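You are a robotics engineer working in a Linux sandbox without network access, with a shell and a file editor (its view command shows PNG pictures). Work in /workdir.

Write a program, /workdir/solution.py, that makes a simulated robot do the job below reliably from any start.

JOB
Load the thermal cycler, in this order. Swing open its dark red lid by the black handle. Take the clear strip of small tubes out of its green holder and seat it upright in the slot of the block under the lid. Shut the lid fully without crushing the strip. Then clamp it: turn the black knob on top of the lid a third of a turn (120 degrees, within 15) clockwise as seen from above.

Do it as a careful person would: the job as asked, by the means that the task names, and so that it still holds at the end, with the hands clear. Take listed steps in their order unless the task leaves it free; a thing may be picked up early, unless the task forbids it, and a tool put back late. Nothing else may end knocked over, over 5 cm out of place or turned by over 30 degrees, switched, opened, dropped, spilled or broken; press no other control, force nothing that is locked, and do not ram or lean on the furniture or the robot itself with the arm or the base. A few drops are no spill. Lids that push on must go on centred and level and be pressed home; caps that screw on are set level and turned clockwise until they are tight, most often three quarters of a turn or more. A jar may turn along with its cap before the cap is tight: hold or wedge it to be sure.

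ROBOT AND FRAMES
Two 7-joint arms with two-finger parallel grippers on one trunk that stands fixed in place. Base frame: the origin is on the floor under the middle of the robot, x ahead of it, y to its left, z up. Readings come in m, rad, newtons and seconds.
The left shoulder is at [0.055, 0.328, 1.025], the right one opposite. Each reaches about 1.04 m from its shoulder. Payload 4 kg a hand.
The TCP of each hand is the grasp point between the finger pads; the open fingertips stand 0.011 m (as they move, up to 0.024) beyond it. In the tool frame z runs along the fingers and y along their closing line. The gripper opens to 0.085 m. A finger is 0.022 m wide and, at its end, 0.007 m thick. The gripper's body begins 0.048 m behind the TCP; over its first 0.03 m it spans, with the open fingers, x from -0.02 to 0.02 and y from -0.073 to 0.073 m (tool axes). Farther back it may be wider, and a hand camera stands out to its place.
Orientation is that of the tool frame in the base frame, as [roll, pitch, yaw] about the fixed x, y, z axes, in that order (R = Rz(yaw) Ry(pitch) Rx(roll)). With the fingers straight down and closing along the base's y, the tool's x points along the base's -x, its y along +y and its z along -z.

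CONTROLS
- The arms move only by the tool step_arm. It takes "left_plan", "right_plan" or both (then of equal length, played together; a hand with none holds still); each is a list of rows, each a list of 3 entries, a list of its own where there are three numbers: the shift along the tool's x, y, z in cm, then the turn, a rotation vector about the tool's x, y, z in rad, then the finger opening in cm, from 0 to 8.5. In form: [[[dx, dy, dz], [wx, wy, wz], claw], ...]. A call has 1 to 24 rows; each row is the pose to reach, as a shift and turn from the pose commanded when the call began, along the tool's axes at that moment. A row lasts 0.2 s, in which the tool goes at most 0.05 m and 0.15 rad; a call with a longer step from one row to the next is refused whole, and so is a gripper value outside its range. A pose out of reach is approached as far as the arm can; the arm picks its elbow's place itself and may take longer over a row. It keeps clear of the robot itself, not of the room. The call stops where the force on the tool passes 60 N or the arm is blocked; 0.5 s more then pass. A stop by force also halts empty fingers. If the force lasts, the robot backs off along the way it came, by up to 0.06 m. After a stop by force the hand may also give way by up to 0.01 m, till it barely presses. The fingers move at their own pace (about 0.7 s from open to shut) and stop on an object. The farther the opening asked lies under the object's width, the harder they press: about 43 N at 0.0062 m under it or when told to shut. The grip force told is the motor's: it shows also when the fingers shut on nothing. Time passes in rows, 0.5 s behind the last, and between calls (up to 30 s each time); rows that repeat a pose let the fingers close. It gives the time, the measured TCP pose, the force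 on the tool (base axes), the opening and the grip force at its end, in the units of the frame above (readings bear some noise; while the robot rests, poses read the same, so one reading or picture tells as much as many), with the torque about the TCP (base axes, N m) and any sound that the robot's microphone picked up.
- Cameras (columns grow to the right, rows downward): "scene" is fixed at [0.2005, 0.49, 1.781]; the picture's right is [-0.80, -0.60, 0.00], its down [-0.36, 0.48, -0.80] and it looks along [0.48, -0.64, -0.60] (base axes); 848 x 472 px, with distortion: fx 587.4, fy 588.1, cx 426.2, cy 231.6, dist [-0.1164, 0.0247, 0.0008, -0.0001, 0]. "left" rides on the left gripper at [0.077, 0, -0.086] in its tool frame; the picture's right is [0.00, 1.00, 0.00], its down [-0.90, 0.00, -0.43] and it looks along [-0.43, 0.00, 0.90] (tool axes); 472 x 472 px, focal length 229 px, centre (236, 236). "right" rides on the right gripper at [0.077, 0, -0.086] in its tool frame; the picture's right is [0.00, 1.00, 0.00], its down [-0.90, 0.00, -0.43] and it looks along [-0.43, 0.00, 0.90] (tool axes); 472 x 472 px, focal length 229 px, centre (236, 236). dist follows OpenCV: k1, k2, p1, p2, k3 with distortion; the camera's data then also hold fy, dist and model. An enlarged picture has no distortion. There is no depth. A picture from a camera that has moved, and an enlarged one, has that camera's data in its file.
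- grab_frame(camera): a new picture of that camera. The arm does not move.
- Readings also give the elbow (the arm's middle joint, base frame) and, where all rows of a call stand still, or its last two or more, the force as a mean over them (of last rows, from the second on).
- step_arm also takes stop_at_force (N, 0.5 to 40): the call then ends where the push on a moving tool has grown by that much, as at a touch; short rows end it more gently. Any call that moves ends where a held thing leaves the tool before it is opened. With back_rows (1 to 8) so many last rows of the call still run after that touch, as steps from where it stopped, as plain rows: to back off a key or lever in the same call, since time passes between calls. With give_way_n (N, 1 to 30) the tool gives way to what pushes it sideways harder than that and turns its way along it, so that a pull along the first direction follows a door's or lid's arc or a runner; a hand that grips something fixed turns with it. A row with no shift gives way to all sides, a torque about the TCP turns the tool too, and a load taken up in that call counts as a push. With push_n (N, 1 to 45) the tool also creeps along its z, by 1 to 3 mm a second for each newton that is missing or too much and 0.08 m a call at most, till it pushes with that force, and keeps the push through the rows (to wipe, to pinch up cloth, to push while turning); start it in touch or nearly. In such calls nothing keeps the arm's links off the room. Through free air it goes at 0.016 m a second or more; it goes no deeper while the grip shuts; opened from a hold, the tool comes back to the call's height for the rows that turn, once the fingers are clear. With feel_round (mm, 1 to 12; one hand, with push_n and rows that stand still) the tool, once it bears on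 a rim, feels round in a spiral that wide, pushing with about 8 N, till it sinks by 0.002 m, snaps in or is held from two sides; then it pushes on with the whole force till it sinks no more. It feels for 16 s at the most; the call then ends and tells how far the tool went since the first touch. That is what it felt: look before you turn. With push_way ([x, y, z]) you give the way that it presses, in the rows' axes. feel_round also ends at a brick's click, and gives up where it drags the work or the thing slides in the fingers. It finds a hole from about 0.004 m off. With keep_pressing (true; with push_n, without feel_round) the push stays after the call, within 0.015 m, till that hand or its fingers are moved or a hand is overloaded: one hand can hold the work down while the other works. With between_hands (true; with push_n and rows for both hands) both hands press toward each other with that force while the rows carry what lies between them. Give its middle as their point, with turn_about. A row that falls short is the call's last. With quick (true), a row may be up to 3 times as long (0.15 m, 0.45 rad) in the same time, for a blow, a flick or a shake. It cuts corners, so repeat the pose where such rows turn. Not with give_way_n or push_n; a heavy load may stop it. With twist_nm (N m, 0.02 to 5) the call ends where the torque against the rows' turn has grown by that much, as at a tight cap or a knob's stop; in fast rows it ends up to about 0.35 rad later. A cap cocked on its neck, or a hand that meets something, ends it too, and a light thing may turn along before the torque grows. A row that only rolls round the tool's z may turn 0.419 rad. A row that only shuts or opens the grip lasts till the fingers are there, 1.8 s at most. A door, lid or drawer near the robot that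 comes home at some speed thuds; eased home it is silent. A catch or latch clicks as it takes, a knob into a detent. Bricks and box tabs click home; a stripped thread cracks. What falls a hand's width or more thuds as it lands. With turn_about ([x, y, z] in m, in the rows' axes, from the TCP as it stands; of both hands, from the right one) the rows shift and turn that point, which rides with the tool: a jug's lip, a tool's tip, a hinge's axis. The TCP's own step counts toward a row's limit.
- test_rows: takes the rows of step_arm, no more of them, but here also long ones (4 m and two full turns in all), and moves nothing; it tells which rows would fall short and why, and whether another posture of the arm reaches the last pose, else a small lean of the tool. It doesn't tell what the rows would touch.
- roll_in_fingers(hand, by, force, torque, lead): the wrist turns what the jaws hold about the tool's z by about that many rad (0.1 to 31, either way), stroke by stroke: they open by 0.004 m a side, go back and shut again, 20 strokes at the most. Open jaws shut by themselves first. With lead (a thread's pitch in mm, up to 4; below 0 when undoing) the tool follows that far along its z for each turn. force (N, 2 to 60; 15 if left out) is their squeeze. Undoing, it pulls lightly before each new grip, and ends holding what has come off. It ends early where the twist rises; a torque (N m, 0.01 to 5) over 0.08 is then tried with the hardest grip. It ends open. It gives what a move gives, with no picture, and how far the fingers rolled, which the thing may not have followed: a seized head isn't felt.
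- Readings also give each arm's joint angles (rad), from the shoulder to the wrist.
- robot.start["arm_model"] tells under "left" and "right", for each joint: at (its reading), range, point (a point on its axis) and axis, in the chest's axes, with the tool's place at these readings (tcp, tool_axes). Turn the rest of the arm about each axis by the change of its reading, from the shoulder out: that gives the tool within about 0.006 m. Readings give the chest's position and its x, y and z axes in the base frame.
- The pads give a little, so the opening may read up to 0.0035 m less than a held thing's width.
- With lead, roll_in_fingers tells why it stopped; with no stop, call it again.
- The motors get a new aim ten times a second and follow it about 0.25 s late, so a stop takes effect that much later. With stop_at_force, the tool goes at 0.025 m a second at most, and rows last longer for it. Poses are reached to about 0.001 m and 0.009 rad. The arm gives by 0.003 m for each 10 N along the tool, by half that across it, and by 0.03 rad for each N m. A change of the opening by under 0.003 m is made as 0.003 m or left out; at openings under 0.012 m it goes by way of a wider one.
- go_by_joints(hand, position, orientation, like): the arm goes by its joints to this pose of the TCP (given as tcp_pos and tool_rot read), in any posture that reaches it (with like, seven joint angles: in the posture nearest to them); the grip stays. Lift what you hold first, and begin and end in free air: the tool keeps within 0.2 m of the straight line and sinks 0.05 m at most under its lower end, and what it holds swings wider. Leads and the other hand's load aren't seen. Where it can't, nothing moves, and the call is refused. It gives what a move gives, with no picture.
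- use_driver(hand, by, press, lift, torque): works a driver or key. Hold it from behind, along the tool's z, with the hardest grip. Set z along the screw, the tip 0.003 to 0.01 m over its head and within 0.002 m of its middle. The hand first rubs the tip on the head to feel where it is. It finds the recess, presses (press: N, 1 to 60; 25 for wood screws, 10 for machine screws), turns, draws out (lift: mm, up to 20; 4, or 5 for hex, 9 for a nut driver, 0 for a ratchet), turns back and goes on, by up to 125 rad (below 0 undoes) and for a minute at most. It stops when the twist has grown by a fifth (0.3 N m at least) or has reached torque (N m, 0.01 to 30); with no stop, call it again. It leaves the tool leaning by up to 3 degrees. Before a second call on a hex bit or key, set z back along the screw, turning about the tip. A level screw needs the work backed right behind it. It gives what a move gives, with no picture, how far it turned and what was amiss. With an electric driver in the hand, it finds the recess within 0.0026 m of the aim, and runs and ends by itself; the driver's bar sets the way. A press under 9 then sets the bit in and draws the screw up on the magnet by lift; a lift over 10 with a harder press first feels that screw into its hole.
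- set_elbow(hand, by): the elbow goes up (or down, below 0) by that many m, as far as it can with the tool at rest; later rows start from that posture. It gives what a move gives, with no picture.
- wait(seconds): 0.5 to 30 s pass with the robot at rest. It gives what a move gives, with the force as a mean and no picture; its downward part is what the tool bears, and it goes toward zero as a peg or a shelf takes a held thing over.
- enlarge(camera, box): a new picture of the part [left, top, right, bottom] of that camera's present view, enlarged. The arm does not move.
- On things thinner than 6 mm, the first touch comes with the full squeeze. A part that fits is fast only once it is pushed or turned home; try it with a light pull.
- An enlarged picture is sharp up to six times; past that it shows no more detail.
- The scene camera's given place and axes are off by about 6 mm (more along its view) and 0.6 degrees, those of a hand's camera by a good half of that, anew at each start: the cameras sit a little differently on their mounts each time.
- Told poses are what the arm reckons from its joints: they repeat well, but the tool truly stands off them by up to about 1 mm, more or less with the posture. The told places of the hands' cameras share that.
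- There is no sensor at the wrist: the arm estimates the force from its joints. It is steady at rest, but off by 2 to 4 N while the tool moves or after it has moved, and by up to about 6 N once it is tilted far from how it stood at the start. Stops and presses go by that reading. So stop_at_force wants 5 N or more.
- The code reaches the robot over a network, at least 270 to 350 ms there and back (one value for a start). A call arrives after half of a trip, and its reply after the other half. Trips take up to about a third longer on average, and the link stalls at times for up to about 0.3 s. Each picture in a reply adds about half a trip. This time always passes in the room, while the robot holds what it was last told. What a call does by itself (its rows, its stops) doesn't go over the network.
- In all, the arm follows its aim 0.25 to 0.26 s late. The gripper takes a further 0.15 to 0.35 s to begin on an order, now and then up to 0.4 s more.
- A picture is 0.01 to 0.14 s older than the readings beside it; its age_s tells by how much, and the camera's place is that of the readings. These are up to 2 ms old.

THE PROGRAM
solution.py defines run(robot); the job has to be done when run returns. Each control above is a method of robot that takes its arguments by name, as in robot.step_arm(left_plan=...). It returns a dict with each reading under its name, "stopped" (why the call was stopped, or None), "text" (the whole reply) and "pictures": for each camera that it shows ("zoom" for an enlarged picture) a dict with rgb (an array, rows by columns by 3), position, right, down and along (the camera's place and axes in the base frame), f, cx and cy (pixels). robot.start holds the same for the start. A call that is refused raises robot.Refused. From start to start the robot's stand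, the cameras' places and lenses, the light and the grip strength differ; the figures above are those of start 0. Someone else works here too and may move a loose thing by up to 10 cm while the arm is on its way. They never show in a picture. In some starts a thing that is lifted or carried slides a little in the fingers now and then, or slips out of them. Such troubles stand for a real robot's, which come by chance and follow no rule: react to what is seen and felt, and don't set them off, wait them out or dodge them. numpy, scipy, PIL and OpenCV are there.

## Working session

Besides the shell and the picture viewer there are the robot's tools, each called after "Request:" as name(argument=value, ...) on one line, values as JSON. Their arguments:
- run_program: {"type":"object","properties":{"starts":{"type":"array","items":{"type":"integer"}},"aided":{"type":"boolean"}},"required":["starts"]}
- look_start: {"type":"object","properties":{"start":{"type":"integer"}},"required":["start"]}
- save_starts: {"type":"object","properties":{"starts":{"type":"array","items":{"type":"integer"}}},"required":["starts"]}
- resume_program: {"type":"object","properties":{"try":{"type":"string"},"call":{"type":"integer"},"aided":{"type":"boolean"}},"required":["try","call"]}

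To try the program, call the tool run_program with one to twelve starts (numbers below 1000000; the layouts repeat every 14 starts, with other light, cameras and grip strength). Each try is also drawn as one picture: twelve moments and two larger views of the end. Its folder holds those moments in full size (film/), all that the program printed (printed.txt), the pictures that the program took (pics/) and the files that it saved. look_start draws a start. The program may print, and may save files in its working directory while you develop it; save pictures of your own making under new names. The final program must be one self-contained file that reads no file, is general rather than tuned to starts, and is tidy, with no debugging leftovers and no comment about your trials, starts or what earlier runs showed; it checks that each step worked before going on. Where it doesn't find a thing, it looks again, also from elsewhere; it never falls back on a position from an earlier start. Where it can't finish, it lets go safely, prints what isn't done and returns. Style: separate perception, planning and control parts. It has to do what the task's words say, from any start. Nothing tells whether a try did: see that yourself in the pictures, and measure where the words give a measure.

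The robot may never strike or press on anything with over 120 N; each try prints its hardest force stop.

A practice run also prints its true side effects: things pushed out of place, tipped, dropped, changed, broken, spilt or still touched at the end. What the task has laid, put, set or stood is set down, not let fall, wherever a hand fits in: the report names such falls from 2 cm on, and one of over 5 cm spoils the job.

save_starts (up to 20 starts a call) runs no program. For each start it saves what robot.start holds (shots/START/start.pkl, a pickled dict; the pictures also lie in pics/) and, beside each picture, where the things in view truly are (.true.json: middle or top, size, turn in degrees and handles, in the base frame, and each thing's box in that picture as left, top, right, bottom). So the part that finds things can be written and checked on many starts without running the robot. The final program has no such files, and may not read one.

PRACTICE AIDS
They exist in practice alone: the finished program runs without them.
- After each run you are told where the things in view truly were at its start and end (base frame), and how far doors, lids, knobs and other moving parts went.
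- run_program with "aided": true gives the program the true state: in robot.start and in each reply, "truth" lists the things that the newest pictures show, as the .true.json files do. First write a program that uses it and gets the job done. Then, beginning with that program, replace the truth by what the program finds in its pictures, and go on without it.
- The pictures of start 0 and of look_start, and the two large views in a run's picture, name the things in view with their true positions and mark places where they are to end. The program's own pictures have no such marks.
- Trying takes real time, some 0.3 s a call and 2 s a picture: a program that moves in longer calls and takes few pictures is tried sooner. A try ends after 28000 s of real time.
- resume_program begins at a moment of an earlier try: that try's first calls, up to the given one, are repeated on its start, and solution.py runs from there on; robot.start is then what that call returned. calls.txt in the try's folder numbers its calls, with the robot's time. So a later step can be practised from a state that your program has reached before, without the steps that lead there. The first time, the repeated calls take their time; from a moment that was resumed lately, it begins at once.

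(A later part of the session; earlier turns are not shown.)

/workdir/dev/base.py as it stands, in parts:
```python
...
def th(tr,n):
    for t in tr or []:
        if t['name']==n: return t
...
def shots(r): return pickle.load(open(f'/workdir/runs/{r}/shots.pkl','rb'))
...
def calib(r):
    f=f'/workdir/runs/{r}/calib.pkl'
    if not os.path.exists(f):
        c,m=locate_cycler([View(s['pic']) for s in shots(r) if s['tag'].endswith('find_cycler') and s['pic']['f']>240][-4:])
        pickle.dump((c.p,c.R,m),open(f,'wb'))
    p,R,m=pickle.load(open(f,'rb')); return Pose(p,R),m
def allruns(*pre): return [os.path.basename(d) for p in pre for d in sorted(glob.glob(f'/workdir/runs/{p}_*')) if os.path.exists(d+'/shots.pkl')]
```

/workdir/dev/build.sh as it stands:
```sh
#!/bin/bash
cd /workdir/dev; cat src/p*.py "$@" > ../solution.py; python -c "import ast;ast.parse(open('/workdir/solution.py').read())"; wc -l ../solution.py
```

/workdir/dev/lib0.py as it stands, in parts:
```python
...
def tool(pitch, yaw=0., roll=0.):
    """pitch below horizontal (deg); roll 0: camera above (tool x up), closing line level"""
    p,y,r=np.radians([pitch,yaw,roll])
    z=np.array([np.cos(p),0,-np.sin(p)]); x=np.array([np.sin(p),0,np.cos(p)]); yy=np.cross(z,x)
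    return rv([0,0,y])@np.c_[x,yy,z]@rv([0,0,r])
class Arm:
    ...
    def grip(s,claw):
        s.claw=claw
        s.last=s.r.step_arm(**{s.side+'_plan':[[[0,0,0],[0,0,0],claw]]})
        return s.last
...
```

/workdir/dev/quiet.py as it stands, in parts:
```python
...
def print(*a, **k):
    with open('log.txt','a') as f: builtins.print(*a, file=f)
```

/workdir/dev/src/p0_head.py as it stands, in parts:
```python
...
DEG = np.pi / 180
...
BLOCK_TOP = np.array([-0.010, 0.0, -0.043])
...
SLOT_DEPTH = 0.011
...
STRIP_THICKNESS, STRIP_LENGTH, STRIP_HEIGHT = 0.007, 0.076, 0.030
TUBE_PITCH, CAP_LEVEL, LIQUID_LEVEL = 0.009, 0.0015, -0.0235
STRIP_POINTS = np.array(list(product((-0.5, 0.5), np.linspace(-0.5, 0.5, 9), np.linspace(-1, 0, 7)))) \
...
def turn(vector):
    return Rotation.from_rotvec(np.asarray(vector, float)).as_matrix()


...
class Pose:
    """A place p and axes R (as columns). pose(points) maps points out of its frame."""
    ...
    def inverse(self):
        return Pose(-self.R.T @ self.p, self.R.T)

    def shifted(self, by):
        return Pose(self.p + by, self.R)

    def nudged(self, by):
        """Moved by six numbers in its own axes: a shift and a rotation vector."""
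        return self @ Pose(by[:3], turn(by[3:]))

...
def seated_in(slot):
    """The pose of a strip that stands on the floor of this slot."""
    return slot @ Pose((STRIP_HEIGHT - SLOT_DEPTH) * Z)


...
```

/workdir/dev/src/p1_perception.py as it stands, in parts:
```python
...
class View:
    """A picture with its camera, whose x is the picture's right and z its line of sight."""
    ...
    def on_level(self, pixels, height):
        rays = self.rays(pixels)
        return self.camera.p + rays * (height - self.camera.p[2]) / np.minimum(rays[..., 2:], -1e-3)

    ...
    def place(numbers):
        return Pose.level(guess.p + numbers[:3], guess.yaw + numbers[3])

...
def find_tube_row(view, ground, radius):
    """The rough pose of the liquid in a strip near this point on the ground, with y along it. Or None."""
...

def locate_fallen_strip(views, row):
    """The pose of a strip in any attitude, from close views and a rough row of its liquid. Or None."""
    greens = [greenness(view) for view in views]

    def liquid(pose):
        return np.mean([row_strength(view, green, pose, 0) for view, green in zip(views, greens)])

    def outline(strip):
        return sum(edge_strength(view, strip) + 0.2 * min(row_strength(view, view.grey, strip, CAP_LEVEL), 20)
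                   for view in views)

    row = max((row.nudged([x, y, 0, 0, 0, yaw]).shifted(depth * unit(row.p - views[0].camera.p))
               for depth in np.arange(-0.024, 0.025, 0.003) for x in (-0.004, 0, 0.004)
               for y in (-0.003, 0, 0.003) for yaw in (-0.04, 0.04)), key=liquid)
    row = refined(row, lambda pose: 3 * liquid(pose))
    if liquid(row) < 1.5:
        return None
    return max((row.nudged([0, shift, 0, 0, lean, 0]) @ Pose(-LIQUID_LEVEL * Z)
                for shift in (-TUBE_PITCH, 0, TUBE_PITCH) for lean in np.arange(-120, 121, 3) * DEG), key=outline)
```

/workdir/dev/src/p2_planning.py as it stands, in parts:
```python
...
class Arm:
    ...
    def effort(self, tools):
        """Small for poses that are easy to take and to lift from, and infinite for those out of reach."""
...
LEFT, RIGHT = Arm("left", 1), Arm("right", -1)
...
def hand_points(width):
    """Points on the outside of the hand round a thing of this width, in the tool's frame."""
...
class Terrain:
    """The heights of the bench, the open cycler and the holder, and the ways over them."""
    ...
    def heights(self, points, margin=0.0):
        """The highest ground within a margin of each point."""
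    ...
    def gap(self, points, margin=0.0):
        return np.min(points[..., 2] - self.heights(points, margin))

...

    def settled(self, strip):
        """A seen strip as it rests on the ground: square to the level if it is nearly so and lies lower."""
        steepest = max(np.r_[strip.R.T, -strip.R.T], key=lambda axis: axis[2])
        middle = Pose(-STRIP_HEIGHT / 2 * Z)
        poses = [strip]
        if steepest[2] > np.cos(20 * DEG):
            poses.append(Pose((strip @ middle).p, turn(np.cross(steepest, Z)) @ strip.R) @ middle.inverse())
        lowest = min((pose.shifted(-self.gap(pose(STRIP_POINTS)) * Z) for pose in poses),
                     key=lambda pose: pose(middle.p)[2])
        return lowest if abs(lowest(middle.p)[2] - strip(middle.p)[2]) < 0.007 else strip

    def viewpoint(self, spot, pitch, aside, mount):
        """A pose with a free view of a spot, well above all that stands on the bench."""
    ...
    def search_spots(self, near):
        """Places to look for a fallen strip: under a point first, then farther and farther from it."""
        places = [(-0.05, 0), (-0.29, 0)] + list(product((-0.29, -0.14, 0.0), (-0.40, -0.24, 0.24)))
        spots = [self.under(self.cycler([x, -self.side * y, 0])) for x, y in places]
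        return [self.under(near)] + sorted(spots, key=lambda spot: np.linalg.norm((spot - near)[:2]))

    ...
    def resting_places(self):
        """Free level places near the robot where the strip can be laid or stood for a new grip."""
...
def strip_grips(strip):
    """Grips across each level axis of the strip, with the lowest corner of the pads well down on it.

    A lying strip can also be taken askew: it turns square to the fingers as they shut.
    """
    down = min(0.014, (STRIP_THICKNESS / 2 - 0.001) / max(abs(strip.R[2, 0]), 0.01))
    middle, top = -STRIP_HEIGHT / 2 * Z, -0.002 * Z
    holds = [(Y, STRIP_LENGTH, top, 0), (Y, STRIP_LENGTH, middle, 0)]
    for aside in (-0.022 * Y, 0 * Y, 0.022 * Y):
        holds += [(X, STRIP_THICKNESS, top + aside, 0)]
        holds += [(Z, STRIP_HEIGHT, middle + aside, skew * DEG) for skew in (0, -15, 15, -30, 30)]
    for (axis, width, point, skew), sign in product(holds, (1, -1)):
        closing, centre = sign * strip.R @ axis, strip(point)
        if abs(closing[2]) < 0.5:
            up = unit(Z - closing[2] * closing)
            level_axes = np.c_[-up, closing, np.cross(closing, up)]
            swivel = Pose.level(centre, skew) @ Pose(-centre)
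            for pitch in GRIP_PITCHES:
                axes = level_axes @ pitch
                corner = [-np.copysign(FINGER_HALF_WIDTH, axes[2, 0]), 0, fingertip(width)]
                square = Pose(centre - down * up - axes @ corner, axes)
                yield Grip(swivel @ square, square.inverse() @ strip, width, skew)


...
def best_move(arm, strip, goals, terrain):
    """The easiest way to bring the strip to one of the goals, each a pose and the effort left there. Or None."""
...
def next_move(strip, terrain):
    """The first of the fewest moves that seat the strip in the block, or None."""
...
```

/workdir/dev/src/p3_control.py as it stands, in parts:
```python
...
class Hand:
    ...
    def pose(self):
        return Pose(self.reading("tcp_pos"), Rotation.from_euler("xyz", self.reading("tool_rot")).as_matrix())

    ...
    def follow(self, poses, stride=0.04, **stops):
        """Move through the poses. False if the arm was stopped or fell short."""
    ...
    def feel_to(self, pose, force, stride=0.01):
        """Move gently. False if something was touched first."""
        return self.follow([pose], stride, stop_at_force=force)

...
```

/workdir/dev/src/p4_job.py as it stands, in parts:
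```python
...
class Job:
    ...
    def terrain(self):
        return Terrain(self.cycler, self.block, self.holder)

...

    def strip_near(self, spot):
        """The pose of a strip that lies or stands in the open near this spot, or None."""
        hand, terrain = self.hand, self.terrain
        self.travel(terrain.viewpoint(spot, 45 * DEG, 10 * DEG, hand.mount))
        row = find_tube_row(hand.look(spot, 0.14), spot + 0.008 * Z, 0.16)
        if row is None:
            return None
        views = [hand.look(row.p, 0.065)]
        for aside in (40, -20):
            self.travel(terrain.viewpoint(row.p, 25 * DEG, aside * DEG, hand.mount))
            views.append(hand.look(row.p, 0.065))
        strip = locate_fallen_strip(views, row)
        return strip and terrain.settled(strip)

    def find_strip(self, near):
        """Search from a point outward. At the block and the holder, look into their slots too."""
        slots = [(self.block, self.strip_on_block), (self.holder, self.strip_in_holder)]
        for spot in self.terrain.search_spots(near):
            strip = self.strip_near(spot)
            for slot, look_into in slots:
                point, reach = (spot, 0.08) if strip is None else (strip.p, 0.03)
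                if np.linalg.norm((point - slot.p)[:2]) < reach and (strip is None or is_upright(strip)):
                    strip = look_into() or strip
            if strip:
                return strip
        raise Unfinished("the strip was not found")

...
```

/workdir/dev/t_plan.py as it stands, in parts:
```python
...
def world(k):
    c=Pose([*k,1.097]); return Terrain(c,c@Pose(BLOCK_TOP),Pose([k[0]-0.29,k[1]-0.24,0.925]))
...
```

```bash
cd /workdir/dev; cat rec.py hook.py e9.py; cat lg3; cat base.py; cat t_row.py t_fall.py; ls ../runs | tail -20; grep -l 'MOVE right' ../runs/02*/log.txt
```

```text
# ---- development recorder (never part of the final file)
import pickle as _pk, sys as _sys, builtins as _bi, traceback as _tb
np.set_printoptions(precision=1, suppress=True, linewidth=200)
def _log(*a):
    with open('log.txt','a') as f: _bi.print(*a, file=f)
def _where():
    f=_sys._getframe(2); names=[]
    while f:
        if isinstance(f.f_locals.get('self'),Job) and not f.f_code.co_name.startswith('<'): names.append(f.f_code.co_name)
        f=f.f_back
    return '/'.join(names[::-1])
class _Rec:
    def __init__(s,robot): s._r=robot; s.start=robot.start; s.Refused=robot.Refused; s.n=0; s.shots=[]; s.last=robot.start
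    def __getattr__(s,name):
        def call(**kw):
            s.n+=1; w=_where()
            if '_hook' in globals(): kw=_hook(s,name,w,kw) or kw
            try: rep=getattr(s._r,name)(**kw)
            except s.Refused as e:
                _log(s.n,w,name,'REFUSED',e); raise
            if rep.get('pictures') and name in('grab_frame','enlarge'):
                cam=list(rep['pictures'])[0]
                s.shots.append(dict(tag=f'{s.n} {w}',n=s.n,cam=kw['camera'],pic=rep['pictures'][cam],truth=rep.get('truth'),last={k:v for k,v in s.last.items() if k.startswith(('left','right'))}))
                tr=[(t['centre'],t['yaw'],t['tilt']) for t in rep.get('truth') or [] if t['name']=='reaction tube strip']
                _log(s.n,w,name,kw['camera'],*tr)
            elif 'left_tcp_pos' in rep:
                s.last=rep; k='right' if ('right_plan' in kw or kw.get('hand')=='right') else 'left'
                ex=[l for l in rep['text'].split('\n') if l.startswith('heard')]
                _log(s.n,w,k[0],'t%.0f'%rep['time_s'],np.array(rep[k+'_tcp_pos'])*1000,'F',np.array(rep[k+'_wrist_force']),'Tz %.2f'%rep[k+'_torque'][2],'w %.1f'%(rep[k+'_gripper_width']*1000),rep[k+'_gripper_force'],(rep['stopped'] or '')[:32],*ex,'Q',np.array(rep[k+'_joint angles']))
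            else: _log(s.n,w,name,rep.get('text','')[:200])
            return rep
        return call
def _show(v):
    if isinstance(v,Pose): return f'{v.p*1000} r{Rotation.from_matrix(v.R).as_rotvec()/DEG}'
    if isinstance(v,Move): return f'MOVE {v.arm.side} w{v.grip.width} sk{v.grip.skew/DEG:.0f} e{v.effort:.2f} grip {v.grip.tool.p*1000} z{v.grip.tool.R[:,2]} x{v.grip.tool.R[:,0]} goal {v.goal.p*1000} up{v.goal.R[:,2]}'
    if isinstance(v,(tuple,list)): return '('+', '.join(_show(x) for x in v)+')'
    if isinstance(v,np.ndarray): return str(v*1000)
    if isinstance(v,float): return '%.1f deg'%(v/DEG)
    return str(v)
def _spy(name):
    f=globals()[name]
    def g(*a,**k):
        r=f(*a,**k); _log('     =',name,_show(r)); return r
    globals()[name]=g
for _n in ('locate_cycler','measure_lid','measure_knob','locate_block','locate_holder','locate_strip','find_tube_row','locate_fallen_strip','next_move'):
    if _n in globals(): _spy(_n)
_settled=Terrain.settled
def _s2(self,st):
    r=_settled(self,st); _log('     = settled middle',r(-0.015*Z)*1000,'up',np.round(r.R[:,2],2).tolist(),'from',st(-0.015*Z)*1000,np.round(st.R[:,2],2).tolist()); return r
Terrain.settled=_s2
_run=run
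def run(robot):
    r=_Rec(robot)
    try: _run(r)
    finally: _pk.dump(r.shots,open('shots.pkl','wb'))

# ---- development only: let the strip go at some point of a carry
_H=dict(rng=None,drops=0,lift=None)
def _hook(rec,name,where,kw):
    if _H['rng'] is None:
        _H['rng']=np.random.default_rng(int(abs(rec.start['pictures']['scene']['position'][0])*1e5)+_SEED)
        _H['at']=_H['rng'].uniform(*_WHEN)
    if name!='step_arm' or 'left_plan' not in kw or _H['drops']>=_DROPS or not where.endswith('carry_to'): return
    plan=kw['left_plan']; P=np.array([[0,0,0]]+[r[0] for r in plan])/100
    d=np.cumsum(np.linalg.norm(np.diff(P,axis=0),axis=1))
    if d[-1]<_H['at']: _H['at']-=d[-1]; return
    row=int(np.argmax(d>=_H['at']))
    kw['left_plan']=[[r[0],r[1],r[2] if i<row-2 else 8.5] for i,r in enumerate(plan[:row+1])]
    _log('##### DROP at row',row,'of',len(plan))
    _H['drops']+=1; _H['at']=_H['rng'].uniform(*_WHEN)
    return kw

_SEED,_WHEN,_DROPS=3,(0.29,0.40),1
#!/bin/bash
# very short log after the first drop
./lg2 $1 | awk '/DROP/{on=1} /shut_lid/{exit} on' | sed 's/make_move\///; s/find_strip\///' | grep -v 'change_to\|stand_off\|release\|strip_on_block\|locate_strip None' | sed 's/ F \[[^]]*\]//; s/ from \[.*//' | cut -c1-130
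import pickle,glob,sys,time,os
from mont import mont
SRC=''.join(open(f).read() for f in sorted(glob.glob('/workdir/dev/src/p*.py')))
exec(SRC)
np.set_printoptions(precision=2,suppress=True,linewidth=170)
def th(tr,n):
    for t in tr or []:
        if t['name']==n: return t
RUNS=['../runs/004_start1']+sorted(glob.glob('../runs/005*'))
def load(r): return {s['tag']:s for s in pickle.load(open(r+'/shots.pkl','rb'))}
def draw(v,channel,outline,pose,reach=0.001,s=2):
    im=cv2.resize(v.rgb[:,:,::-1].astype(np.uint8),None,fx=s,fy=s)
    P=outline(pose.inverse()(v.camera.p))[:,0]
    for u in v.project(pose(P)): cv2.circle(im,tuple(int(a) for a in (u+0.5)*s),1,(0,255,255),-1)
    _,px,_,_=match_edges(v,channel(v),outline,pose,reach)
    for u in px: cv2.circle(im,tuple(int(a) for a in (u+0.5)*s),1,(255,255,0),-1)
    return im
def shots(r): return pickle.load(open(f'/workdir/runs/{r}/shots.pkl','rb'))
_C={}
def calib(r):
    f=f'/workdir/runs/{r}/calib.pkl'
    if not os.path.exists(f):
        c,m=locate_cycler([View(s['pic']) for s in shots(r) if s['tag'].endswith('find_cycler') and s['pic']['f']>240][-4:])
        pickle.dump((c.p,c.R,m),open(f,'wb'))
    p,R,m=pickle.load(open(f,'rb')); return Pose(p,R),m
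def allruns(*pre): return [os.path.basename(d) for p in pre for d in sorted(glob.glob(f'/workdir/runs/{p}_*')) if os.path.exists(d+'/shots.pkl')]
from base import *
for r in allruns(*sys.argv[1:]):
    c,m=calib(r); T=Terrain(c,c@Pose(BLOCK_TOP),Pose(c([-0.29,-0.24,-0.172]))); seen=set()
    for s in shots(r):
        if not s['tag'].endswith('strip_near') or s['pic']['f']>800: continue
        v=View(s['pic'],m); t=th(s['truth'],'reaction tube strip')
        g=v.on_level([236,236],1.04); g=g if abs(T.heights(g)-1.04)<0.02 else v.on_level([236,236],T.bench)
        key=tuple((g*30).round())+tuple(t['centre'] if t else [])
        if key in seen: continue
        seen.add(key)
        green=np.minimum(greenness(v),40); radius=0.16
        a=max([best_tube_row(v,green,Pose.level(g+0.008*Z,y),radius,radius) for y in np.arange(-90,90,4)*DEG],key=lambda f:f[0])
        facing=Pose.level(g+0.038*Z,np.arctan2(*v.camera.R[1::-1,2]))
        b=max([best_tube_row(v,green,facing@Pose(d*X,np.c_[Y,Z,X]),radius,0.04) for d in np.arange(-radius,radius,0.002)],key=lambda f:f[0])
        tc=np.array(t['centre']) if t else np.zeros(3); u=v.project(tc); vis=np.all((u>20)&(u<450))
        print(r[:3],r[9:],s['n'],'vis' if vis else '---',tc[2],t and t['tilt'],'level %.1f d%.0f'%(a[0],1000*np.linalg.norm(a[1].p-tc)),'end %.1f d%.0f'%(b[0],1000*np.linalg.norm(b[1].p-tc)),'elev %.0f'%(np.arcsin(-unit(tc-v.camera.p)[2])/DEG))
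from base import *
def box(v,strip,im):
    C=strip([[x*.0035,y*.038,-z*.03] for x in (-1,1) for y in (-1,1) for z in (0,1)]); U=v.project(C)
    for i in range(8):
        for b in (1,2,4):
            if not i&b: cv2.line(im,tuple(U[i].round().astype(int).tolist()),tuple(U[i|b].round().astype(int).tolist()),(0,0,255) if not (i&1 or b==1) else (0,255,255),1)
    return im
if __name__=='__main__':
  ims=[]
  for r in allruns('009'):
    c,m=calib(r); S=shots(r); t=th(S[-1]['truth'],'reaction tube strip'); tc=np.array(t['centre'])
    lvl=c.p[2]+(DECK_LEVEL if tc[2]>1 else BENCH_LEVEL)+0.008
    v=View(S[-3]['pic'],m); t0=time.time()
    row=find_tube_row(v,v.on_level([236,236],lvl),0.16); t1=time.time()
    if row is None: print(r,'no row'); continue
    V=[View(s['pic'],m) for s in S[-2:]]
    st=locate_fallen_strip(V,row); t2=time.time()
    if st is None: print(r,'no strip',(row.p-tc)*1000); continue
    print(r,(row.p-tc)*1000,'err',(st(-0.015*Z)-tc)*1000,'y',st.R[:,1],'up',st.R[:,2],'tilt',round(np.arccos(st.R[2,2])/DEG),t['tilt'],'yaw',round(wrap(st.yaw-(t['yaw']+90)*DEG,np.pi)/DEG,1),round(t1-t0,1),round(t2-t1,1))
    ims.append(box(V[0],st,S[-2]['pic']['rgb'][:,:,::-1].copy()))
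  mont(ims,'../my/a.png',5,330)
017_start32
017_start33
017_start34
017_start35
017_start36
017_start37
018_start31
018_start35
018_start36
019_start35
020_start1
020_start2
020_start3
020_start4
021_start1
021_start2
021_start3
021_start5
021_start7
021_start8
```

```bash
cd /workdir/dev; ./lg3 021_start8 | cut -c1-170 | head -120
```

```text
##### DROP at row 16 of 23
38 seat/carry_to l t73 [ 826.7 30.4 1110.6] w 85.2 0.1 heard: thud
 = find_tube_row None
 = find_tube_row None
53 strip_near ([0.845, -0.164, 0.913], 83.0, 90)
 = settled middle [ 845.9 -164.3 914.1] up [-0.99, 0.12, -0.0]
 = next_move MOVE left w0.076 sk0 e1.65 grip [ 825.9 -161.9 928.5] z[ 0.9 -0.1 -0.5] x[ 0.5 -0.1 0.9] goal [596.4 133.9 914.1] up[
58 pick_up l t118 [ 825.8 -160. 940.3] w 85.2 0.1 stopped in row 3 (left hand): th
59 pick_up l t120 [ 825.4 -160.9 970.4] w 85.2 0.0 
66 strip_near ([0.845, -0.164, 0.913], 83.0, 90)
 = settled middle [ 845.8 -164.4 914.1] up [-0.99, 0.12, -0.0]
 = next_move MOVE left w0.076 sk0 e1.65 grip [ 825.8 -162. 928.5] z[ 0.9 -0.1 -0.5] x[ 0.5 -0.1 0.9] goal [596.4 133.9 914.1] up[-
71 pick_up l t167 [ 825.7 -160.9 950. ] w 85.2 0.2 stopped in row 2 (left hand): th
72 pick_up l t168 [ 826.4 -160.8 979.5] w 85.2 0.2 
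79 strip_near ([0.845, -0.164, 0.913], 83.0, 90)
 = settled middle [ 846. -164.3 914.1] up [-0.99, 0.12, -0.0]
 = next_move MOVE left w0.076 sk0 e1.66 grip [ 826. -162. 928.5] z[ 0.9 -0.1 -0.5] x[ 0.5 -0.1 0.9] goal [596.4 133.9 914.1] up[-0
84 pick_up l t212 [ 825.3 -160.5 938.2] w 85.2 0.0 stopped in row 3 (left hand): th
85 pick_up l t214 [ 825.1 -161.8 971. ] w 85.2 0.0 
92 strip_near ([0.845, -0.164, 0.913], 83.0, 90)
 = settled middle [ 845.8 -164.2 914.1] up [-0.99, 0.12, -0.0]
 = next_move MOVE left w0.076 sk0 e1.65 grip [ 825.8 -161.9 928.5] z[ 0.9 -0.1 -0.5] x[ 0.5 -0.1 0.9] goal [596.4 133.9 914.1] up[
97 pick_up l t258 [ 826.7 -161.7 951.4] w 84.8 0.0 stopped in row 3 (left hand): th
98 pick_up l t260 [ 825.6 -163.1 982.6] w 85.2 0.1 
105 strip_near ([0.845, -0.164, 0.913], 83.0, 90)
 = settled middle [ 845.6 -164.2 914.1] up [-0.99, 0.12, -0.0]
 = next_move MOVE left w0.076 sk0 e1.65 grip [ 825.6 -161.8 928.5] z[ 0.9 -0.1 -0.5] x[ 0.5 -0.1 0.9] goal [596.4 133.9 914.1] up[
110 pick_up l t302 [ 825.2 -160.8 939.3] w 85.2 0.0 stopped in row 3 (left hand): th
111 pick_up l t304 [ 826. -161.2 970.2] w 85.2 0.1 
118 strip_near ([0.845, -0.164, 0.913], 83.0, 90)
 = settled middle [ 845.8 -164.3 914.1] up [-0.99, 0.12, -0.0]
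 = next_move MOVE left w0.076 sk0 e1.65 grip [ 825.8 -161.9 928.5] z[ 0.9 -0.1 -0.5] x[ 0.5 -0.1 0.9] goal [596.4 133.9 914.1] up[
123 pick_up l t348 [ 826.5 -161.8 928.6] w 85.2 0.1 
124 pick_up l t350 [ 826.4 -161.3 930.1] w 76.0 17.5 
125 pick_up l t352 [ 826.3 -162.3 958.5] w 76.0 17.4 
126 put_down/carry_to l t358 [595.7 138.9 946.4] w 76.0 17.9 
127 put_down l t361 [595.7 138.7 930.1] w 76.0 18.3 stopped in row 12 (left hand): t
136 strip_near ([0.6, 0.12, 0.913], 15.0, 90)
 = settled middle [601.9 119. 914.1] up [-0.25, 0.97, -0.0]
 = next_move MOVE left w0.076 sk0 e0.87 grip [599.2 129.4 929.8] z[ 0.1 -0.5 -0.9] x[-0.2 0.8 -0.5] goal [ 890.9 139.5 1074.8] up[
142 pick_up l t401 [598.6 130. 928.9] w 85.2 0.1 
143 pick_up l t403 [598.6 130.3 929.4] w 76.0 17.8 
144 pick_up l t404 [598.9 129.7 959.3] w 76.0 18.2 
145 seat/see_held ([0.601, 0.12, 0.943], 15.0, 90)
 = locate_strip [597.4 132.5 942. ] r[-62.2 -80.1 -55.9]
146 seat/carry_to l t411 [ 580.3 -101.2 963.3] w 76.0 18.4 
147 seat/carry_to l t416 [ 873.3 139.5 1099.6] w 76.0 18.2 
148 seat/see_held ([0.89, 0.139, 1.091], -90.0, 3)
 = locate_strip [ 890.4 139.8 1105.1] r[ 2.2 -1.1 -180. ]
149 seat l t418 [ 873.6 138.4 1090. ] w 76.0 17.9 
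150 seat/see_held ([0.89, 0.139, 1.08], -90.0, 2)
 = locate_strip [ 890.8 138.9 1094.8] r[ 1.9 -0.1 -180. ]
151 seat l t419 [ 873.6 139.8 1084.8] w 76.0 17.9 
152 seat l t422 [ 873.9 139. 1070.7] w 76.0 18.4 
 = locate_strip [ 890.3 139.4 1074.7] r[-0.1 -1.5 -0.6]
```

```bash
cd /workdir/dev; grep -n 'pick_up' ../runs/021_start8/log.txt | cut -c1-220 | sed -n 5,30p; grep -h 'stopped in row' ../runs/021_start8/calls.txt | head; sed -n 55,60p ../runs/021_start8/calls.txt | cut -c1-300; cat ../runs/021_start8/printed.txt | tail
```

```text
45:36 load_strip/make_move/pick_up l t68 [ 604.4 -100.3  977.3] F [-1.1  0.1 -2.2] Tz 0.10 w 76.0 17.8  Q [ 0.5  0.9 -0.8  1.6  1.8  1.3 -2.1]
78:57 load_strip/make_move/pick_up/travel l t116 [ 825.  -159.4  954.9] F [-2.4  1.3 -1.7] Tz 0.04 w 85.2 0.1  Q [ 0.7  1.1 -0.3  0.7  1.4  0.7 -1.4]
79:58 load_strip/make_move/pick_up l t118 [ 825.8 -160.   940.3] F [-3.1  2.9 -0.5] Tz -0.09 w 85.2 0.1 stopped in row 3 (left hand): th Q [ 0.7  1.2 -0.3  0.8  1.4  0.7 -1.4]
80:59 load_strip/make_move/pick_up l t120 [ 825.4 -160.9  970.4] F [-2.5  0.3 -1.5] Tz 0.00 w 85.2 0.0  Q [ 0.6  1.1 -0.3  0.7  1.4  0.7 -1.4]
95:70 load_strip/make_move/pick_up/travel l t165 [ 824.2 -160.9  957.1] F [-2.5  4.1 -1. ] Tz -0.08 w 84.8 0.1  Q [ 0.7  1.1 -0.   0.8  1.1  0.6 -1.4]
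96:71 load_strip/make_move/pick_up l t167 [ 825.7 -160.9  950. ] F [-3.   2.  -2.2] Tz -0.11 w 85.2 0.2 stopped in row 2 (left hand): th Q [ 0.7  1.1  0.   0.8  1.1  0.6 -1.4]
97:72 load_strip/make_move/pick_up l t168 [ 826.4 -160.8  979.5] F [-2.6 -0.4 -0.8] Tz 0.07 w 85.2 0.2  Q [ 0.7  1.1 -0.   0.7  1.1  0.6 -1.3]
112:83 load_strip/make_move/pick_up/travel l t210 [ 826.6 -160.8  958.2] F [-1.8  2.2 -1.7] Tz -0.06 w 85.2 0.2  Q [ 0.8  1.1  0.   0.7  1.   0.6 -1.3]
113:84 load_strip/make_move/pick_up l t212 [ 825.3 -160.5  938.2] F [-3.3  2.2 -2.6] Tz 0.00 w 85.2 0.0 stopped in row 3 (left hand): th Q [ 0.8  1.1  0.1  0.8  1.1  0.6 -1.4]
114:85 load_strip/make_move/pick_up l t214 [ 825.1 -161.8  971. ] F [-1.9 -0.1 -0.9] Tz 0.09 w 85.2 0.0  Q [ 0.8  1.1  0.   0.7  1.   0.6 -1.3]
129:96 load_strip/make_move/pick_up/travel l t257 [ 827.6 -161.6  959.9] F [-1.9  2.9 -1.5] Tz -0.02 w 84.8 0.0  Q [ 0.7  1.1 -0.2  0.7  1.2  0.7 -1.4]
130:97 load_strip/make_move/pick_up l t258 [ 826.7 -161.7  951.4] F [-2.8  3.7 -3.1] Tz -0.04 w 84.8 0.0 stopped in row 3 (left hand): th Q [ 0.7  1.1 -0.1  0.8  1.2  0.6 -1.4]
131:98 load_strip/make_move/pick_up l t260 [ 825.6 -163.1  982.6] F [-2.2  0.1 -1.9] Tz 0.00 w 85.2 0.1  Q [ 0.7  1.1 -0.2  0.7  1.2  0.7 -1.3]
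146:109 load_strip/make_move/pick_up/travel l t300 [ 825.  -160.4  957.3] F [-2.7  0.2 -1.1] Tz 0.16 w 85.2 0.0  Q [ 0.7  1.1 -0.1  0.8  1.1  0.6 -1.4]
147:110 load_strip/make_move/pick_up l t302 [ 825.2 -160.8  939.3] F [-1.8  0.9 -2.1] Tz 0.04 w 85.2 0.0 stopped in row 3 (left hand): th Q [ 0.7  1.1 -0.   0.8  1.2  0.6 -1.4]
148:111 load_strip/make_move/pick_up l t304 [ 826.  -161.2  970.2] F [-2.9 -0.2 -1.3] Tz 0.21 w 85.2 0.1  Q [ 0.7  1.1 -0.1  0.7  1.1  0.6 -1.3]
163:122 load_strip/make_move/pick_up/travel l t345 [ 825.2 -161.4  957.4] F [-1.5  0.4 -1.7] Tz 0.15 w 85.2 0.0  Q [ 0.7  1.1 -0.2  0.7  1.3  0.7 -1.4]
164:123 load_strip/make_move/pick_up l t348 [ 826.5 -161.8  928.6] F [-2.9  0.8 -2.7] Tz 0.04 w 85.2 0.1  Q [ 0.7  1.2 -0.1  0.8  1.3  0.6 -1.5]
165:124 load_strip/make_move/pick_up l t350 [ 826.4 -161.3  930.1] F [-2.3 -0.2  0. ] Tz 0.09 w 76.0 17.5  Q [ 0.7  1.2 -0.1  0.8  1.3  0.6 -1.5]
166:125 load_strip/make_move/pick_up l t352 [ 826.3 -162.3  958.5] F [-1.6 -0.4 -3. ] Tz 0.19 w 76.0 17.4  Q [ 0.7  1.1 -0.2  0.8  1.2  0.6 -1.4]
185:140 load_strip/make_move/pick_up/travel l t398 [599.1 129.  991.7] F [ 0.  -0.7 -0.6] Tz 0.08 w 85.2 0.1  Q [-2.6 -0.7 -2.3  1.4 -1.1  1.4 -1.3]
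186:141 load_strip/make_move/pick_up/travel l t399 [599.5 129.5 960.1] F [-0.3 -0.5 -0.1] Tz 0.10 w 85.2 0.0  Q [-2.6 -0.7 -2.3  1.5 -1.1  1.3 -1.3]
187:142 load_strip/make_move/pick_up l t401 [598.6 130.  928.9] F [ 0.  -0.6 -1.2] Tz 0.13 w 85.2 0.1  Q [-2.6 -0.7 -2.3  1.5 -1.1  1.3 -1.2]
188:143 load_strip/make_move/pick_up l t403 [598.6 130.3 929.4] F [ 0.  -0.8 -0.8] Tz 0.16 w 76.0 17.8  Q [-2.6 -0.7 -2.3  1.5 -1.1  1.3 -1.2]
189:144 load_strip/make_move/pick_up l t404 [598.9 129.7 959.3] F [-1.2 -1.  -1.5] Tz 0.06 w 76.0 18.2  Q [-2.6 -0.7 -2.3  1.5 -1.1  1.3 -1.3]
55 102.2 s step_arm
56 105.8 s go_by_joints
57 116.4 s step_arm
58 118.2 s step_arm
59 119.9 s step_arm
60 122.2 s step_arm
The strip is seated, and the lid is shut and clamped.
```

```bash
cd /workdir/dev; grep -h 'pick_up' ../runs/01[5-9]*/log.txt ../runs/02*/log.txt | grep 'stopped' | cut -c1-200 | sed 's/load_strip\///' | head -40; cat t_plan.py; cat t_cover.py
```

```text
58 make_move/pick_up l t118 [ 825.8 -160.   940.3] F [-3.1  2.9 -0.5] Tz -0.09 w 85.2 0.1 stopped in row 3 (left hand): th Q [ 0.7  1.2 -0.3  0.8  1.4  0.7 -1.4]
71 make_move/pick_up l t167 [ 825.7 -160.9  950. ] F [-3.   2.  -2.2] Tz -0.11 w 85.2 0.2 stopped in row 2 (left hand): th Q [ 0.7  1.1  0.   0.8  1.1  0.6 -1.4]
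84 make_move/pick_up l t212 [ 825.3 -160.5  938.2] F [-3.3  2.2 -2.6] Tz 0.00 w 85.2 0.0 stopped in row 3 (left hand): th Q [ 0.8  1.1  0.1  0.8  1.1  0.6 -1.4]
97 make_move/pick_up l t258 [ 826.7 -161.7  951.4] F [-2.8  3.7 -3.1] Tz -0.04 w 84.8 0.0 stopped in row 3 (left hand): th Q [ 0.7  1.1 -0.1  0.8  1.2  0.6 -1.4]
110 make_move/pick_up l t302 [ 825.2 -160.8  939.3] F [-1.8  0.9 -2.1] Tz 0.04 w 85.2 0.0 stopped in row 3 (left hand): th Q [ 0.7  1.1 -0.   0.8  1.2  0.6 -1.4]
from base import *
def world(k):
    c=Pose([*k,1.097]); return Terrain(c,c@Pose(BLOCK_TOP),Pose([k[0]-0.29,k[1]-0.24,0.925]))
def desc(T):
    z=T.R[:,2]; return 'p%.0f h%.0f tw%.0f d%.3f'%(np.arcsin(-z[2])/DEG,np.arctan2(z[1],z[0])/DEG,np.linalg.norm(rotation_vector(EASY_AXES.T@T.R))/DEG,np.linalg.norm(T(WRIST)-LEFT_SHOULDER))
def put(t,xy,yaw,lean):
    s=Pose(t.cycler([*xy,0]),turn(yaw*DEG*Z)@turn(lean*DEG*Y))@Pose(0.015*Z); return s.shifted(-t.gap(s(STRIP_POINTS))*Z)
if __name__=='__main__':
  for k in ((0.85,0.09),(0.9,0.09)):
    t=world(k); h=t.boxes[2][0]
    t0=time.time(); m=move_to_block(seated_in(h),t); print('normal',desc(m.grip),(m.grip.p-seated_in(h).p)*1000,m.width,round(m.effort,2),round(time.time()-t0,2))
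    t0=time.time(); seq=[(p,move_to_block(p,t)) for p in t.resting_places()]; print(len(seq),round(time.time()-t0,2))
    for p,m in seq:
        if m: print('  ',t.cycler.inverse()(p(-0.015*Z)),'caps',round(np.arctan2(p.R[1,2],p.R[0,2])/DEG),round(p.R[2,2]),desc(m.grip),round(m.effort,2))
from t_plan import *
for k in ((0.9,0.09),):
    t=world(k); G=[[(seated_in(t.block),0)]]
    for _ in range(2):
        t0=time.time(); seq=[(p,best_move(LEFT,p,G[-1],t)) for p in t.resting_places()]; G.append([(p,m.effort) for p,m in seq if m]); print(len(G[-1]),round(time.time()-t0,1))
    for lean in (90,):
      for xy in ((-0.29,-0.24),(-0.13,-0.24),(-0.05,-0.3),(-0.10,-0.20),(-0.10,-0.18),(-0.06,-0.17),(-0.10,-0.155),(-0.2,-0.17),(-0.2,-0.15),(-0.27,0.0),(-0.08,-0.08),(-0.01,-0.09),(0.025,0)):
        out=''
        for yaw in range(-180,180,15):
            s=put(t,xy,yaw,lean); c='.'
            if s(STRIP_POINTS)[:,2].min()>t.heights(t.cycler([*xy,0]))+0.002: out+=' '; continue
            for i,g in enumerate(G):
                m=best_move(LEFT,s,g,t)
                if m: c='D' if i==0 else {0.076:'eE',0.03:'tT',0.007:'fF'}[m.grip.width][i-1]; break
            if c=='.' and best_move(RIGHT,s,G[-1],t): c='R'
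            out+=c
        print(f'{k} {xy} lean{lean}'.ljust(42)+out,flush=True)
```

```bash
cd /workdir/dev; grep -h -B1 'stopped in row' ../runs/02*/log.txt ../runs/018*/log.txt | grep -v '^--' | cut -c1-150 | sed 's/load_strip\///; s/make_move\///; s/Tz.* w / w /; s/ Q .*//' | grep -B1 'put_down l\|seat l.*stopped' | grep -v '^--' | head -50
```

```text
50 put_down/carry_to l t108 [595.9 126.7 944.2] F [ 0.8  1.  -1. ]  w 76.0 17.9 
51 put_down l t111 [595.6 126.3 929.8] F [ 0.5  4.7 -0.4]  w 76.0 18.1 stopped in row 11 (left hand): t
65 put_down/carry_to l t145 [577.6 132.9 952.1] F [ 0.8  1.5 -1.3]  w 30.0 18.0 
66 put_down l t148 [577.2 133.  937.9] F [0.5 1.4 0. ]  w 30.0 17.9 stopped in row 10 (left hand): t
65 put_down/carry_to l t161 [521.3  87.3 949.7] F [-0.9  2.2  3.4]  w 29.9 25.2 
66 put_down l t164 [521.4  88.4 934.7] F [-1.2 -0.8  5.4]  w 29.9 24.7 stopped in row 11 (left hand): t
62 put_down/carry_to l t144 [587.  120.4 950.8] F [1.9 2.3 0.9]  w 32.4 24.4 
63 put_down l t147 [587.8 121.  936.1] F [1.9 2.2 0.6]  w 32.4 23.8 stopped in row 12 (left hand): t
126 put_down/carry_to l t358 [595.7 138.9 946.4] F [-1.4 -0.9 -1.4]  w 76.0 17.9 
127 put_down l t361 [595.7 138.7 930.1] F [-1.   0.   0.2]  w 76.0 18.3 stopped in row 12 (left hand): t
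```

```bash
cd /workdir/dev; cp -r src old/src_v3; python - <<'E'
import re
def sub(f,a,b):
    s=open(f).read(); assert s.count(a)==1,(f,a,s.count(a)); open(f,'w').write(s.replace(a,b))
P1,P2,P3,P4=['src/'+n for n in('p1_perception.py','p2_planning.py','p3_control.py','p4_job.py')]
sub(P1,'''def locate_fallen_strip(views, row):
    """The pose of a strip in any attitude, from close views and a rough row of its liquid. Or None."""''',
'''def locate_fallen_strip(views, row, can_rest):
    """The pose of a strip in any attitude in which it can rest, from close views and its rough row. Or None."""''')
sub(P1,'np.arange(-0.024, 0.025, 0.003) for x','np.arange(-0.030, 0.025, 0.003) for x')
sub(P1,'''    return max((row.nudged([0, shift, 0, 0, lean, 0]) @ Pose(-LIQUID_LEVEL * Z)
                for shift in (-TUBE_PITCH, 0, TUBE_PITCH) for lean in np.arange(-120, 121, 3) * DEG), key=outline)''',
'''    strips = [row.nudged([0, shift, 0, 0, lean, 0]) @ Pose(-LIQUID_LEVEL * Z)
              for shift in (-TUBE_PITCH, 0, TUBE_PITCH) for lean in np.arange(-180, 180, 3) * DEG]
    return max(filter(can_rest, strips), key=outline, default=None)''')
sub(P2,'''    def settled(self, strip):''','''    def can_rest(self, strip):
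        return -SLOT_DEPTH - 0.005 < self.gap(strip(STRIP_POINTS)) < 0.008

    def settled(self, strip):''')
sub(P2,'''        holds += [(X, STRIP_THICKNESS, top + aside, 0)]''','''        holds += [(X, STRIP_THICKNESS, level + aside, 0) for level in (top, middle)]''')
sub(P3,'''        """Move gently. False if something was touched first."""
        return self.follow([pose], stride, stop_at_force=force)''',
'''        """Move gently. False if something is in the way, which the noisy force must tell twice at one place."""
        touch = np.inf
        for _ in range(5):
            if self.follow([pose], stride, stop_at_force=force):
                return True
            if np.linalg.norm(self.pose.p - touch) < 0.003:
                break
            touch = self.pose.p
        return False''')
sub(P4,'def strip_near(self, spot):','def strip_near(self, spot, pitch):')
sub(P4,'terrain.viewpoint(spot, 45 * DEG, 10 * DEG, hand.mount)','terrain.viewpoint(spot, pitch, 10 * DEG, hand.mount)')
sub(P4,'spot + 0.008 * Z, 0.16)','spot, 0.16)')
sub(P4,'locate_fallen_strip(views, row)','locate_fallen_strip(views, row, terrain.can_rest)')
sub(P4,'''        """Search from a point outward. At the block and the holder, look into their slots too."""''',
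'''        """Search from a point outward, from above and then aslant. Look into the two slots too."""''')
sub(P4,'''        for spot in self.terrain.search_spots(near):
            strip = self.strip_near(spot)''','''        for pitch, spot in product((45 * DEG, 20 * DEG), self.terrain.search_spots(near)):
            strip = self.strip_near(spot, pitch)''')
E
cat > t_fall2.py <<'E'
from base import *
for r in allruns(*sys.argv[1:]):
    c,m=calib(r); T=Terrain(c,c@Pose(BLOCK_TOP),Pose(c([-0.29,-0.24,-0.172]))); S=[s for s in shots(r) if s['tag'].endswith('strip_near')]; seen=set()
    for i,s in enumerate(S):
        if s['pic']['f']>800 or i+3>=len(S)+0 or any(q['pic']['f']<800 for q in S[i+1:i+4]): continue
        v=View(s['pic'],m); t=th(S[i+1]['truth'],'reaction tube strip') or th(s['truth'],'reaction tube strip')
        g=v.on_level([236,236],1.04); g=g if abs(T.heights(g)-1.04)<0.02 else v.on_level([236,236],T.bench)
        key=tuple((g*30).round())+tuple(t['centre'] if t else [])
        if key in seen: continue
        seen.add(key)
        row=find_tube_row(v,g,0.16)
        st=row and locate_fallen_strip([View(q['pic'],m) for q in S[i+1:i+4]],row,T.can_rest)
        if st is None: print(r,s['n'],'none',row is not None,t and t['centre']); continue
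        st=T.settled(st); mv=next_move(st,T)
        print(r,s['n'],'err',(st(-0.015*Z)-(t['centre'] if t else 0))*1000,'tilt',round(np.arccos(st.R[2,2])/DEG),t and t['tilt'],'yz %.2f'%st.R[2,1],mv and (mv.arm.side,mv.grip.width,round(mv.effort,2)),flush=True)
E
python t_fall2.py 020 021
```

```text
020_start1 48 err [-2.32 -1.6   1.21] tilt 90 90 yz -0.00 ('left', 0.03, np.float64(1.87))
020_start2 39 err [ 0.19 -1.02  1.06] tilt 90 90 yz -0.00 ('left', 0.03, np.float64(2.79))
020_start2 55 err [-0.27 -0.59  1.07] tilt 90 90 yz 0.00 ('left', 0.03, np.float64(0.84))
020_start2 70 err [ 0.06 -0.7   1.06] tilt 90 90 yz 0.00 ('left', 0.076, np.float64(0.8))
020_start3 49 err [-2.91 -0.62  0.52] tilt 90 90 yz 1.00 None
020_start4 47 err [-0.48  0.9   0.65] tilt 0 0 yz -0.00 ('left', 0.076, np.float64(1.18))
021_start1 52 none True [0.813, -0.085, 0.948]
021_start2 39 err [-0.21 -0.41  0.34] tilt 0 0 yz 0.00 ('left', 0.076, np.float64(0.58))
021_start3 39 err [-0.49  0.89  1.12] tilt 90 90 yz -0.00 ('left', 0.03, np.float64(2.59))
021_start3 52 none False [0.739, -0.117, 0.913]
021_start3 70 err [0.75 0.92 1.12] tilt 90 90 yz -0.00 ('left', 0.076, np.float64(0.73))
021_start5 49 err [ 3.82 -2.8   2.51] tilt 90 90 yz -0.00 ('left', 0.03, np.float64(1.58))
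021_start5 67 err [ 1.07 -1.9   2.53] tilt 90 90 yz -0.00 ('left', 0.076, np.float64(0.86))
021_start7 39 none False [0.804, -0.153, 0.925]
021_start7 53 err [-1.5  -1.51 -2.44] tilt 180 180 yz -0.00 None
021_start7 123 err [-1.13 -1.53 -2.45] tilt 180 180 yz -0.00 None
021_start8 48 err [ 0.93 -0.29  1.12] tilt 90 90 yz -0.00 ('left', 0.076, np.float64(1.65))
021_start8 61 err [ 0.8  -0.4   1.12] tilt 90 90 yz -0.00 ('left', 0.076, np.float64(1.65))
021_start8 131 err [ 1.61 -0.88  1.12] tilt 90 90 yz 0.00 ('left', 0.076, np.float64(0.87))
```

```bash
cd /workdir/dev; cat > t_cover2.py <<'E'
from t_plan import *
t=world((0.9,0.09)); G=[[(seated_in(t.block),0)]]
for _ in range(2):
    seq=[(p,best_move(LEFT,p,G[-1],t)) for p in t.resting_places()]; G.append([(p,m.effort) for p,m in seq if m]); print(len(G[-1]))
def put2(xy,yaw,A):
    s=Pose(t.cycler([*xy,0]),turn(yaw*DEG*Z)@A)@Pose(0.015*Z); return s.shifted(-t.gap(s(STRIP_POINTS))*Z)
for name,A in (('upside',turn(np.pi*Y)),('onend',turn(np.pi/2*X)),('stand',np.eye(3))):
  for xy in ((-0.29,-0.14),(-0.13,-0.24),(-0.05,-0.3),(-0.10,-0.20),(-0.10,-0.18),(-0.06,-0.17),(-0.2,-0.17),(-0.08,-0.08)):
    out=''
    for yaw in range(-180,180,20):
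        s=put2(xy,yaw,A); c='.'
        if s(STRIP_POINTS)[:,2].min()>t.heights(t.cycler([*xy,0]))+0.002: out+=' '; continue
        for i,g in enumerate(G):
            m=best_move(LEFT,s,g,t)
            if m: c='D' if i==0 else {0.076:'eE',0.03:'tT',0.007:'fF'}[m.grip.width][i-1]; break
        if c=='.' and best_move(RIGHT,s,G[-1],t): c='R'
        if c=='.':
            n=[sum(1 for g in strip_grips(s) if a.effort(g.tool)<np.inf and t.gap(g.tool(hand_points(g.width)),0.002)>-0.001) for a in (LEFT,RIGHT)]
            if sum(n): c='g'
        out+=c
    print(f'{name} {xy}'.ljust(30)+out,flush=True)
E
time python t_cover2.py; grep -h 'strip_near' ../runs/020_start3/log.txt | tail -2 | cut -c1-200; grep locate_cycler ../runs/020_start3/log.txt ../runs/021_start7/log.txt
```

```text
19
68
upside (-0.29, -0.14)         gggggggggggggggggg
upside (-0.13, -0.24)         gggggggggggggggggg
upside (-0.05, -0.3)          gggggggggggggggggg
upside (-0.1, -0.2)           .gggggggg.gggggggg
upside (-0.1, -0.18)          ..ggg.ggg..ggg.ggg
upside (-0.06, -0.17)         ...g..ggg...g..ggg
upside (-0.2, -0.17)          g..ggggggg..gggggg
upside (-0.08, -0.08)         gggggggggggggggggg
onend (-0.29, -0.14)          ffffffffRRRRRggggf
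onend (-0.13, -0.24)          ggRfffRRRggggggggg
onend (-0.05, -0.3)           ggfffRRRRggggggggg
onend (-0.1, -0.2)            gggggfRRRggggggggg
onend (-0.1, -0.18)           gggggfRRRggggggggg
onend (-0.06, -0.17)          .gggggRRR.ggggg.gg
onend (-0.2, -0.17)           ggfffffRRRgggggggg
onend (-0.08, -0.08)          gffffffRRggggggggg
stand (-0.29, -0.14)          ffDfffDDfffDfffDDf
stand (-0.13, -0.24)          DRffffRDDDRffffRDD
stand (-0.05, -0.3)           RRfffRRDDRRfffRRDD
stand (-0.1, -0.2)            .RRRRfRRR.RRRRfRRR
stand (-0.1, -0.18)           ..RRR.RRR..RRR.RRR
stand (-0.06, -0.17)          ...R..RRR...R..RRR
stand (-0.2, -0.17)           R..RfffRRR..RfffRR
stand (-0.08, -0.08)          DDffffDDDDDffffDDD
53 load_strip/make_move/find_strip/strip_near/travel l t105 [ 696.6  -58.6 1105.6] F [-1.2  1.5  1.4] Tz -0.18 w 84.7 0.0  Q [ 0.1  0.6 -0.4  1.5  1.9 -0.4 -1.4]
54 load_strip/make_move/find_strip/strip_near enlarge left ([0.77, -0.19, 0.948], 89.0, 90)
../runs/020_start3/log.txt:     = locate_cycler ([ 850.    90.5 1097.5] r[0.  0.  0.1], [ 1.5  1.8 -0.2 -1.6  5.  -0.3])
../runs/021_start7/log.txt:     = locate_cycler ([ 901.4   88.8 1094.6] r[ 0.   0.  -0.2], [-2.5 -1.8  4.4 -6.1  3.5  7.6])
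real	3m21.629s
user	3m15.883s
sys	0m0.143s
```

```bash
cd /workdir/dev; python - <<'E'
def sub(f,a,b):
    s=open(f).read(); assert s.count(a)==1,(f,a,s.count(a)); open(f,'w').write(s.replace(a,b))
P2='src/p2_planning.py'
sub(P2,'''        holds += [(X, STRIP_THICKNESS, level + aside, 0) for level in (top, middle)]''','''        holds += [(X, STRIP_THICKNESS, top + aside, 0)]''')
sub(P2,'''    A lying strip can also be taken askew: it turns square to the fingers as they shut.
    """
''','''    A lying strip can also be taken askew: it turns square to the fingers as they shut.
    One on its end or its head can also be taken as it would be when lying, so as to lay it down.
    """
    if strip.R[2, 2] < 0.5 and abs(strip.R[2, 0]) < 0.5:
        for lean in (np.pi / 2, -np.pi / 2):
            yield from (grip._replace(tool=strip @ grip.held.inverse())
                        for grip in strip_grips(Pose(R=turn(lean * Y))) if grip.skew == 0)
''')
E
sed -i "s/,('stand',np.eye(3))//" t_cover2.py; time python t_cover2.py;  python t_fall2.py 020 021 | grep 'start3 49\|start7'
```

```text
19
68
upside (-0.29, -0.14)         ..gRR.EEE..gRR.EEE
upside (-0.13, -0.24)         ERRRR..REERRRR..RE
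upside (-0.05, -0.3)          RRRR...RRRRRR...RR
upside (-0.1, -0.2)           .RRRR.....RRRR....
upside (-0.1, -0.18)          ..RRR......RRR....
upside (-0.06, -0.17)         ...R........R.....
upside (-0.2, -0.17)          ...RRR......RRR...
upside (-0.08, -0.08)         ERRR..EEEERRR..EEE
onend (-0.29, -0.14)          ffffttttttttRttttf
onend (-0.13, -0.24)          ttRfffRttttRRRggtt
onend (-0.05, -0.3)           tRfffRRtttRRRgggtt
onend (-0.1, -0.2)            gtRRRfRRRgtRRRgggg
onend (-0.1, -0.18)           gtRRRfRRRgtRRRgggg
onend (-0.06, -0.17)          .gRRggRRR.gRRgg.gg
onend (-0.2, -0.17)           ttfffffRtttRRRRggt
onend (-0.08, -0.08)          ttfffftttttRRRtttt
020_start3 49 err [-2.91 -0.62  0.52] tilt 90 90 yz 1.00 ('left', 0.03, np.float64(2.31))
021_start7 39 none False [0.804, -0.153, 0.925]
021_start7 53 err [-1.5  -1.51 -2.44] tilt 180 180 yz -0.00 ('right', 0.076, np.float64(1.58))
021_start7 123 err [-1.13 -1.53 -2.45] tilt 180 180 yz -0.00 ('right', 0.076, np.float64(1.58))
real	2m35.679s
user	2m29.682s
sys	0m0.146s
```

```bash
cd /workdir/dev; ./build.sh rec.py hook.py e9.py
```

```text
1326 ../solution.py
```

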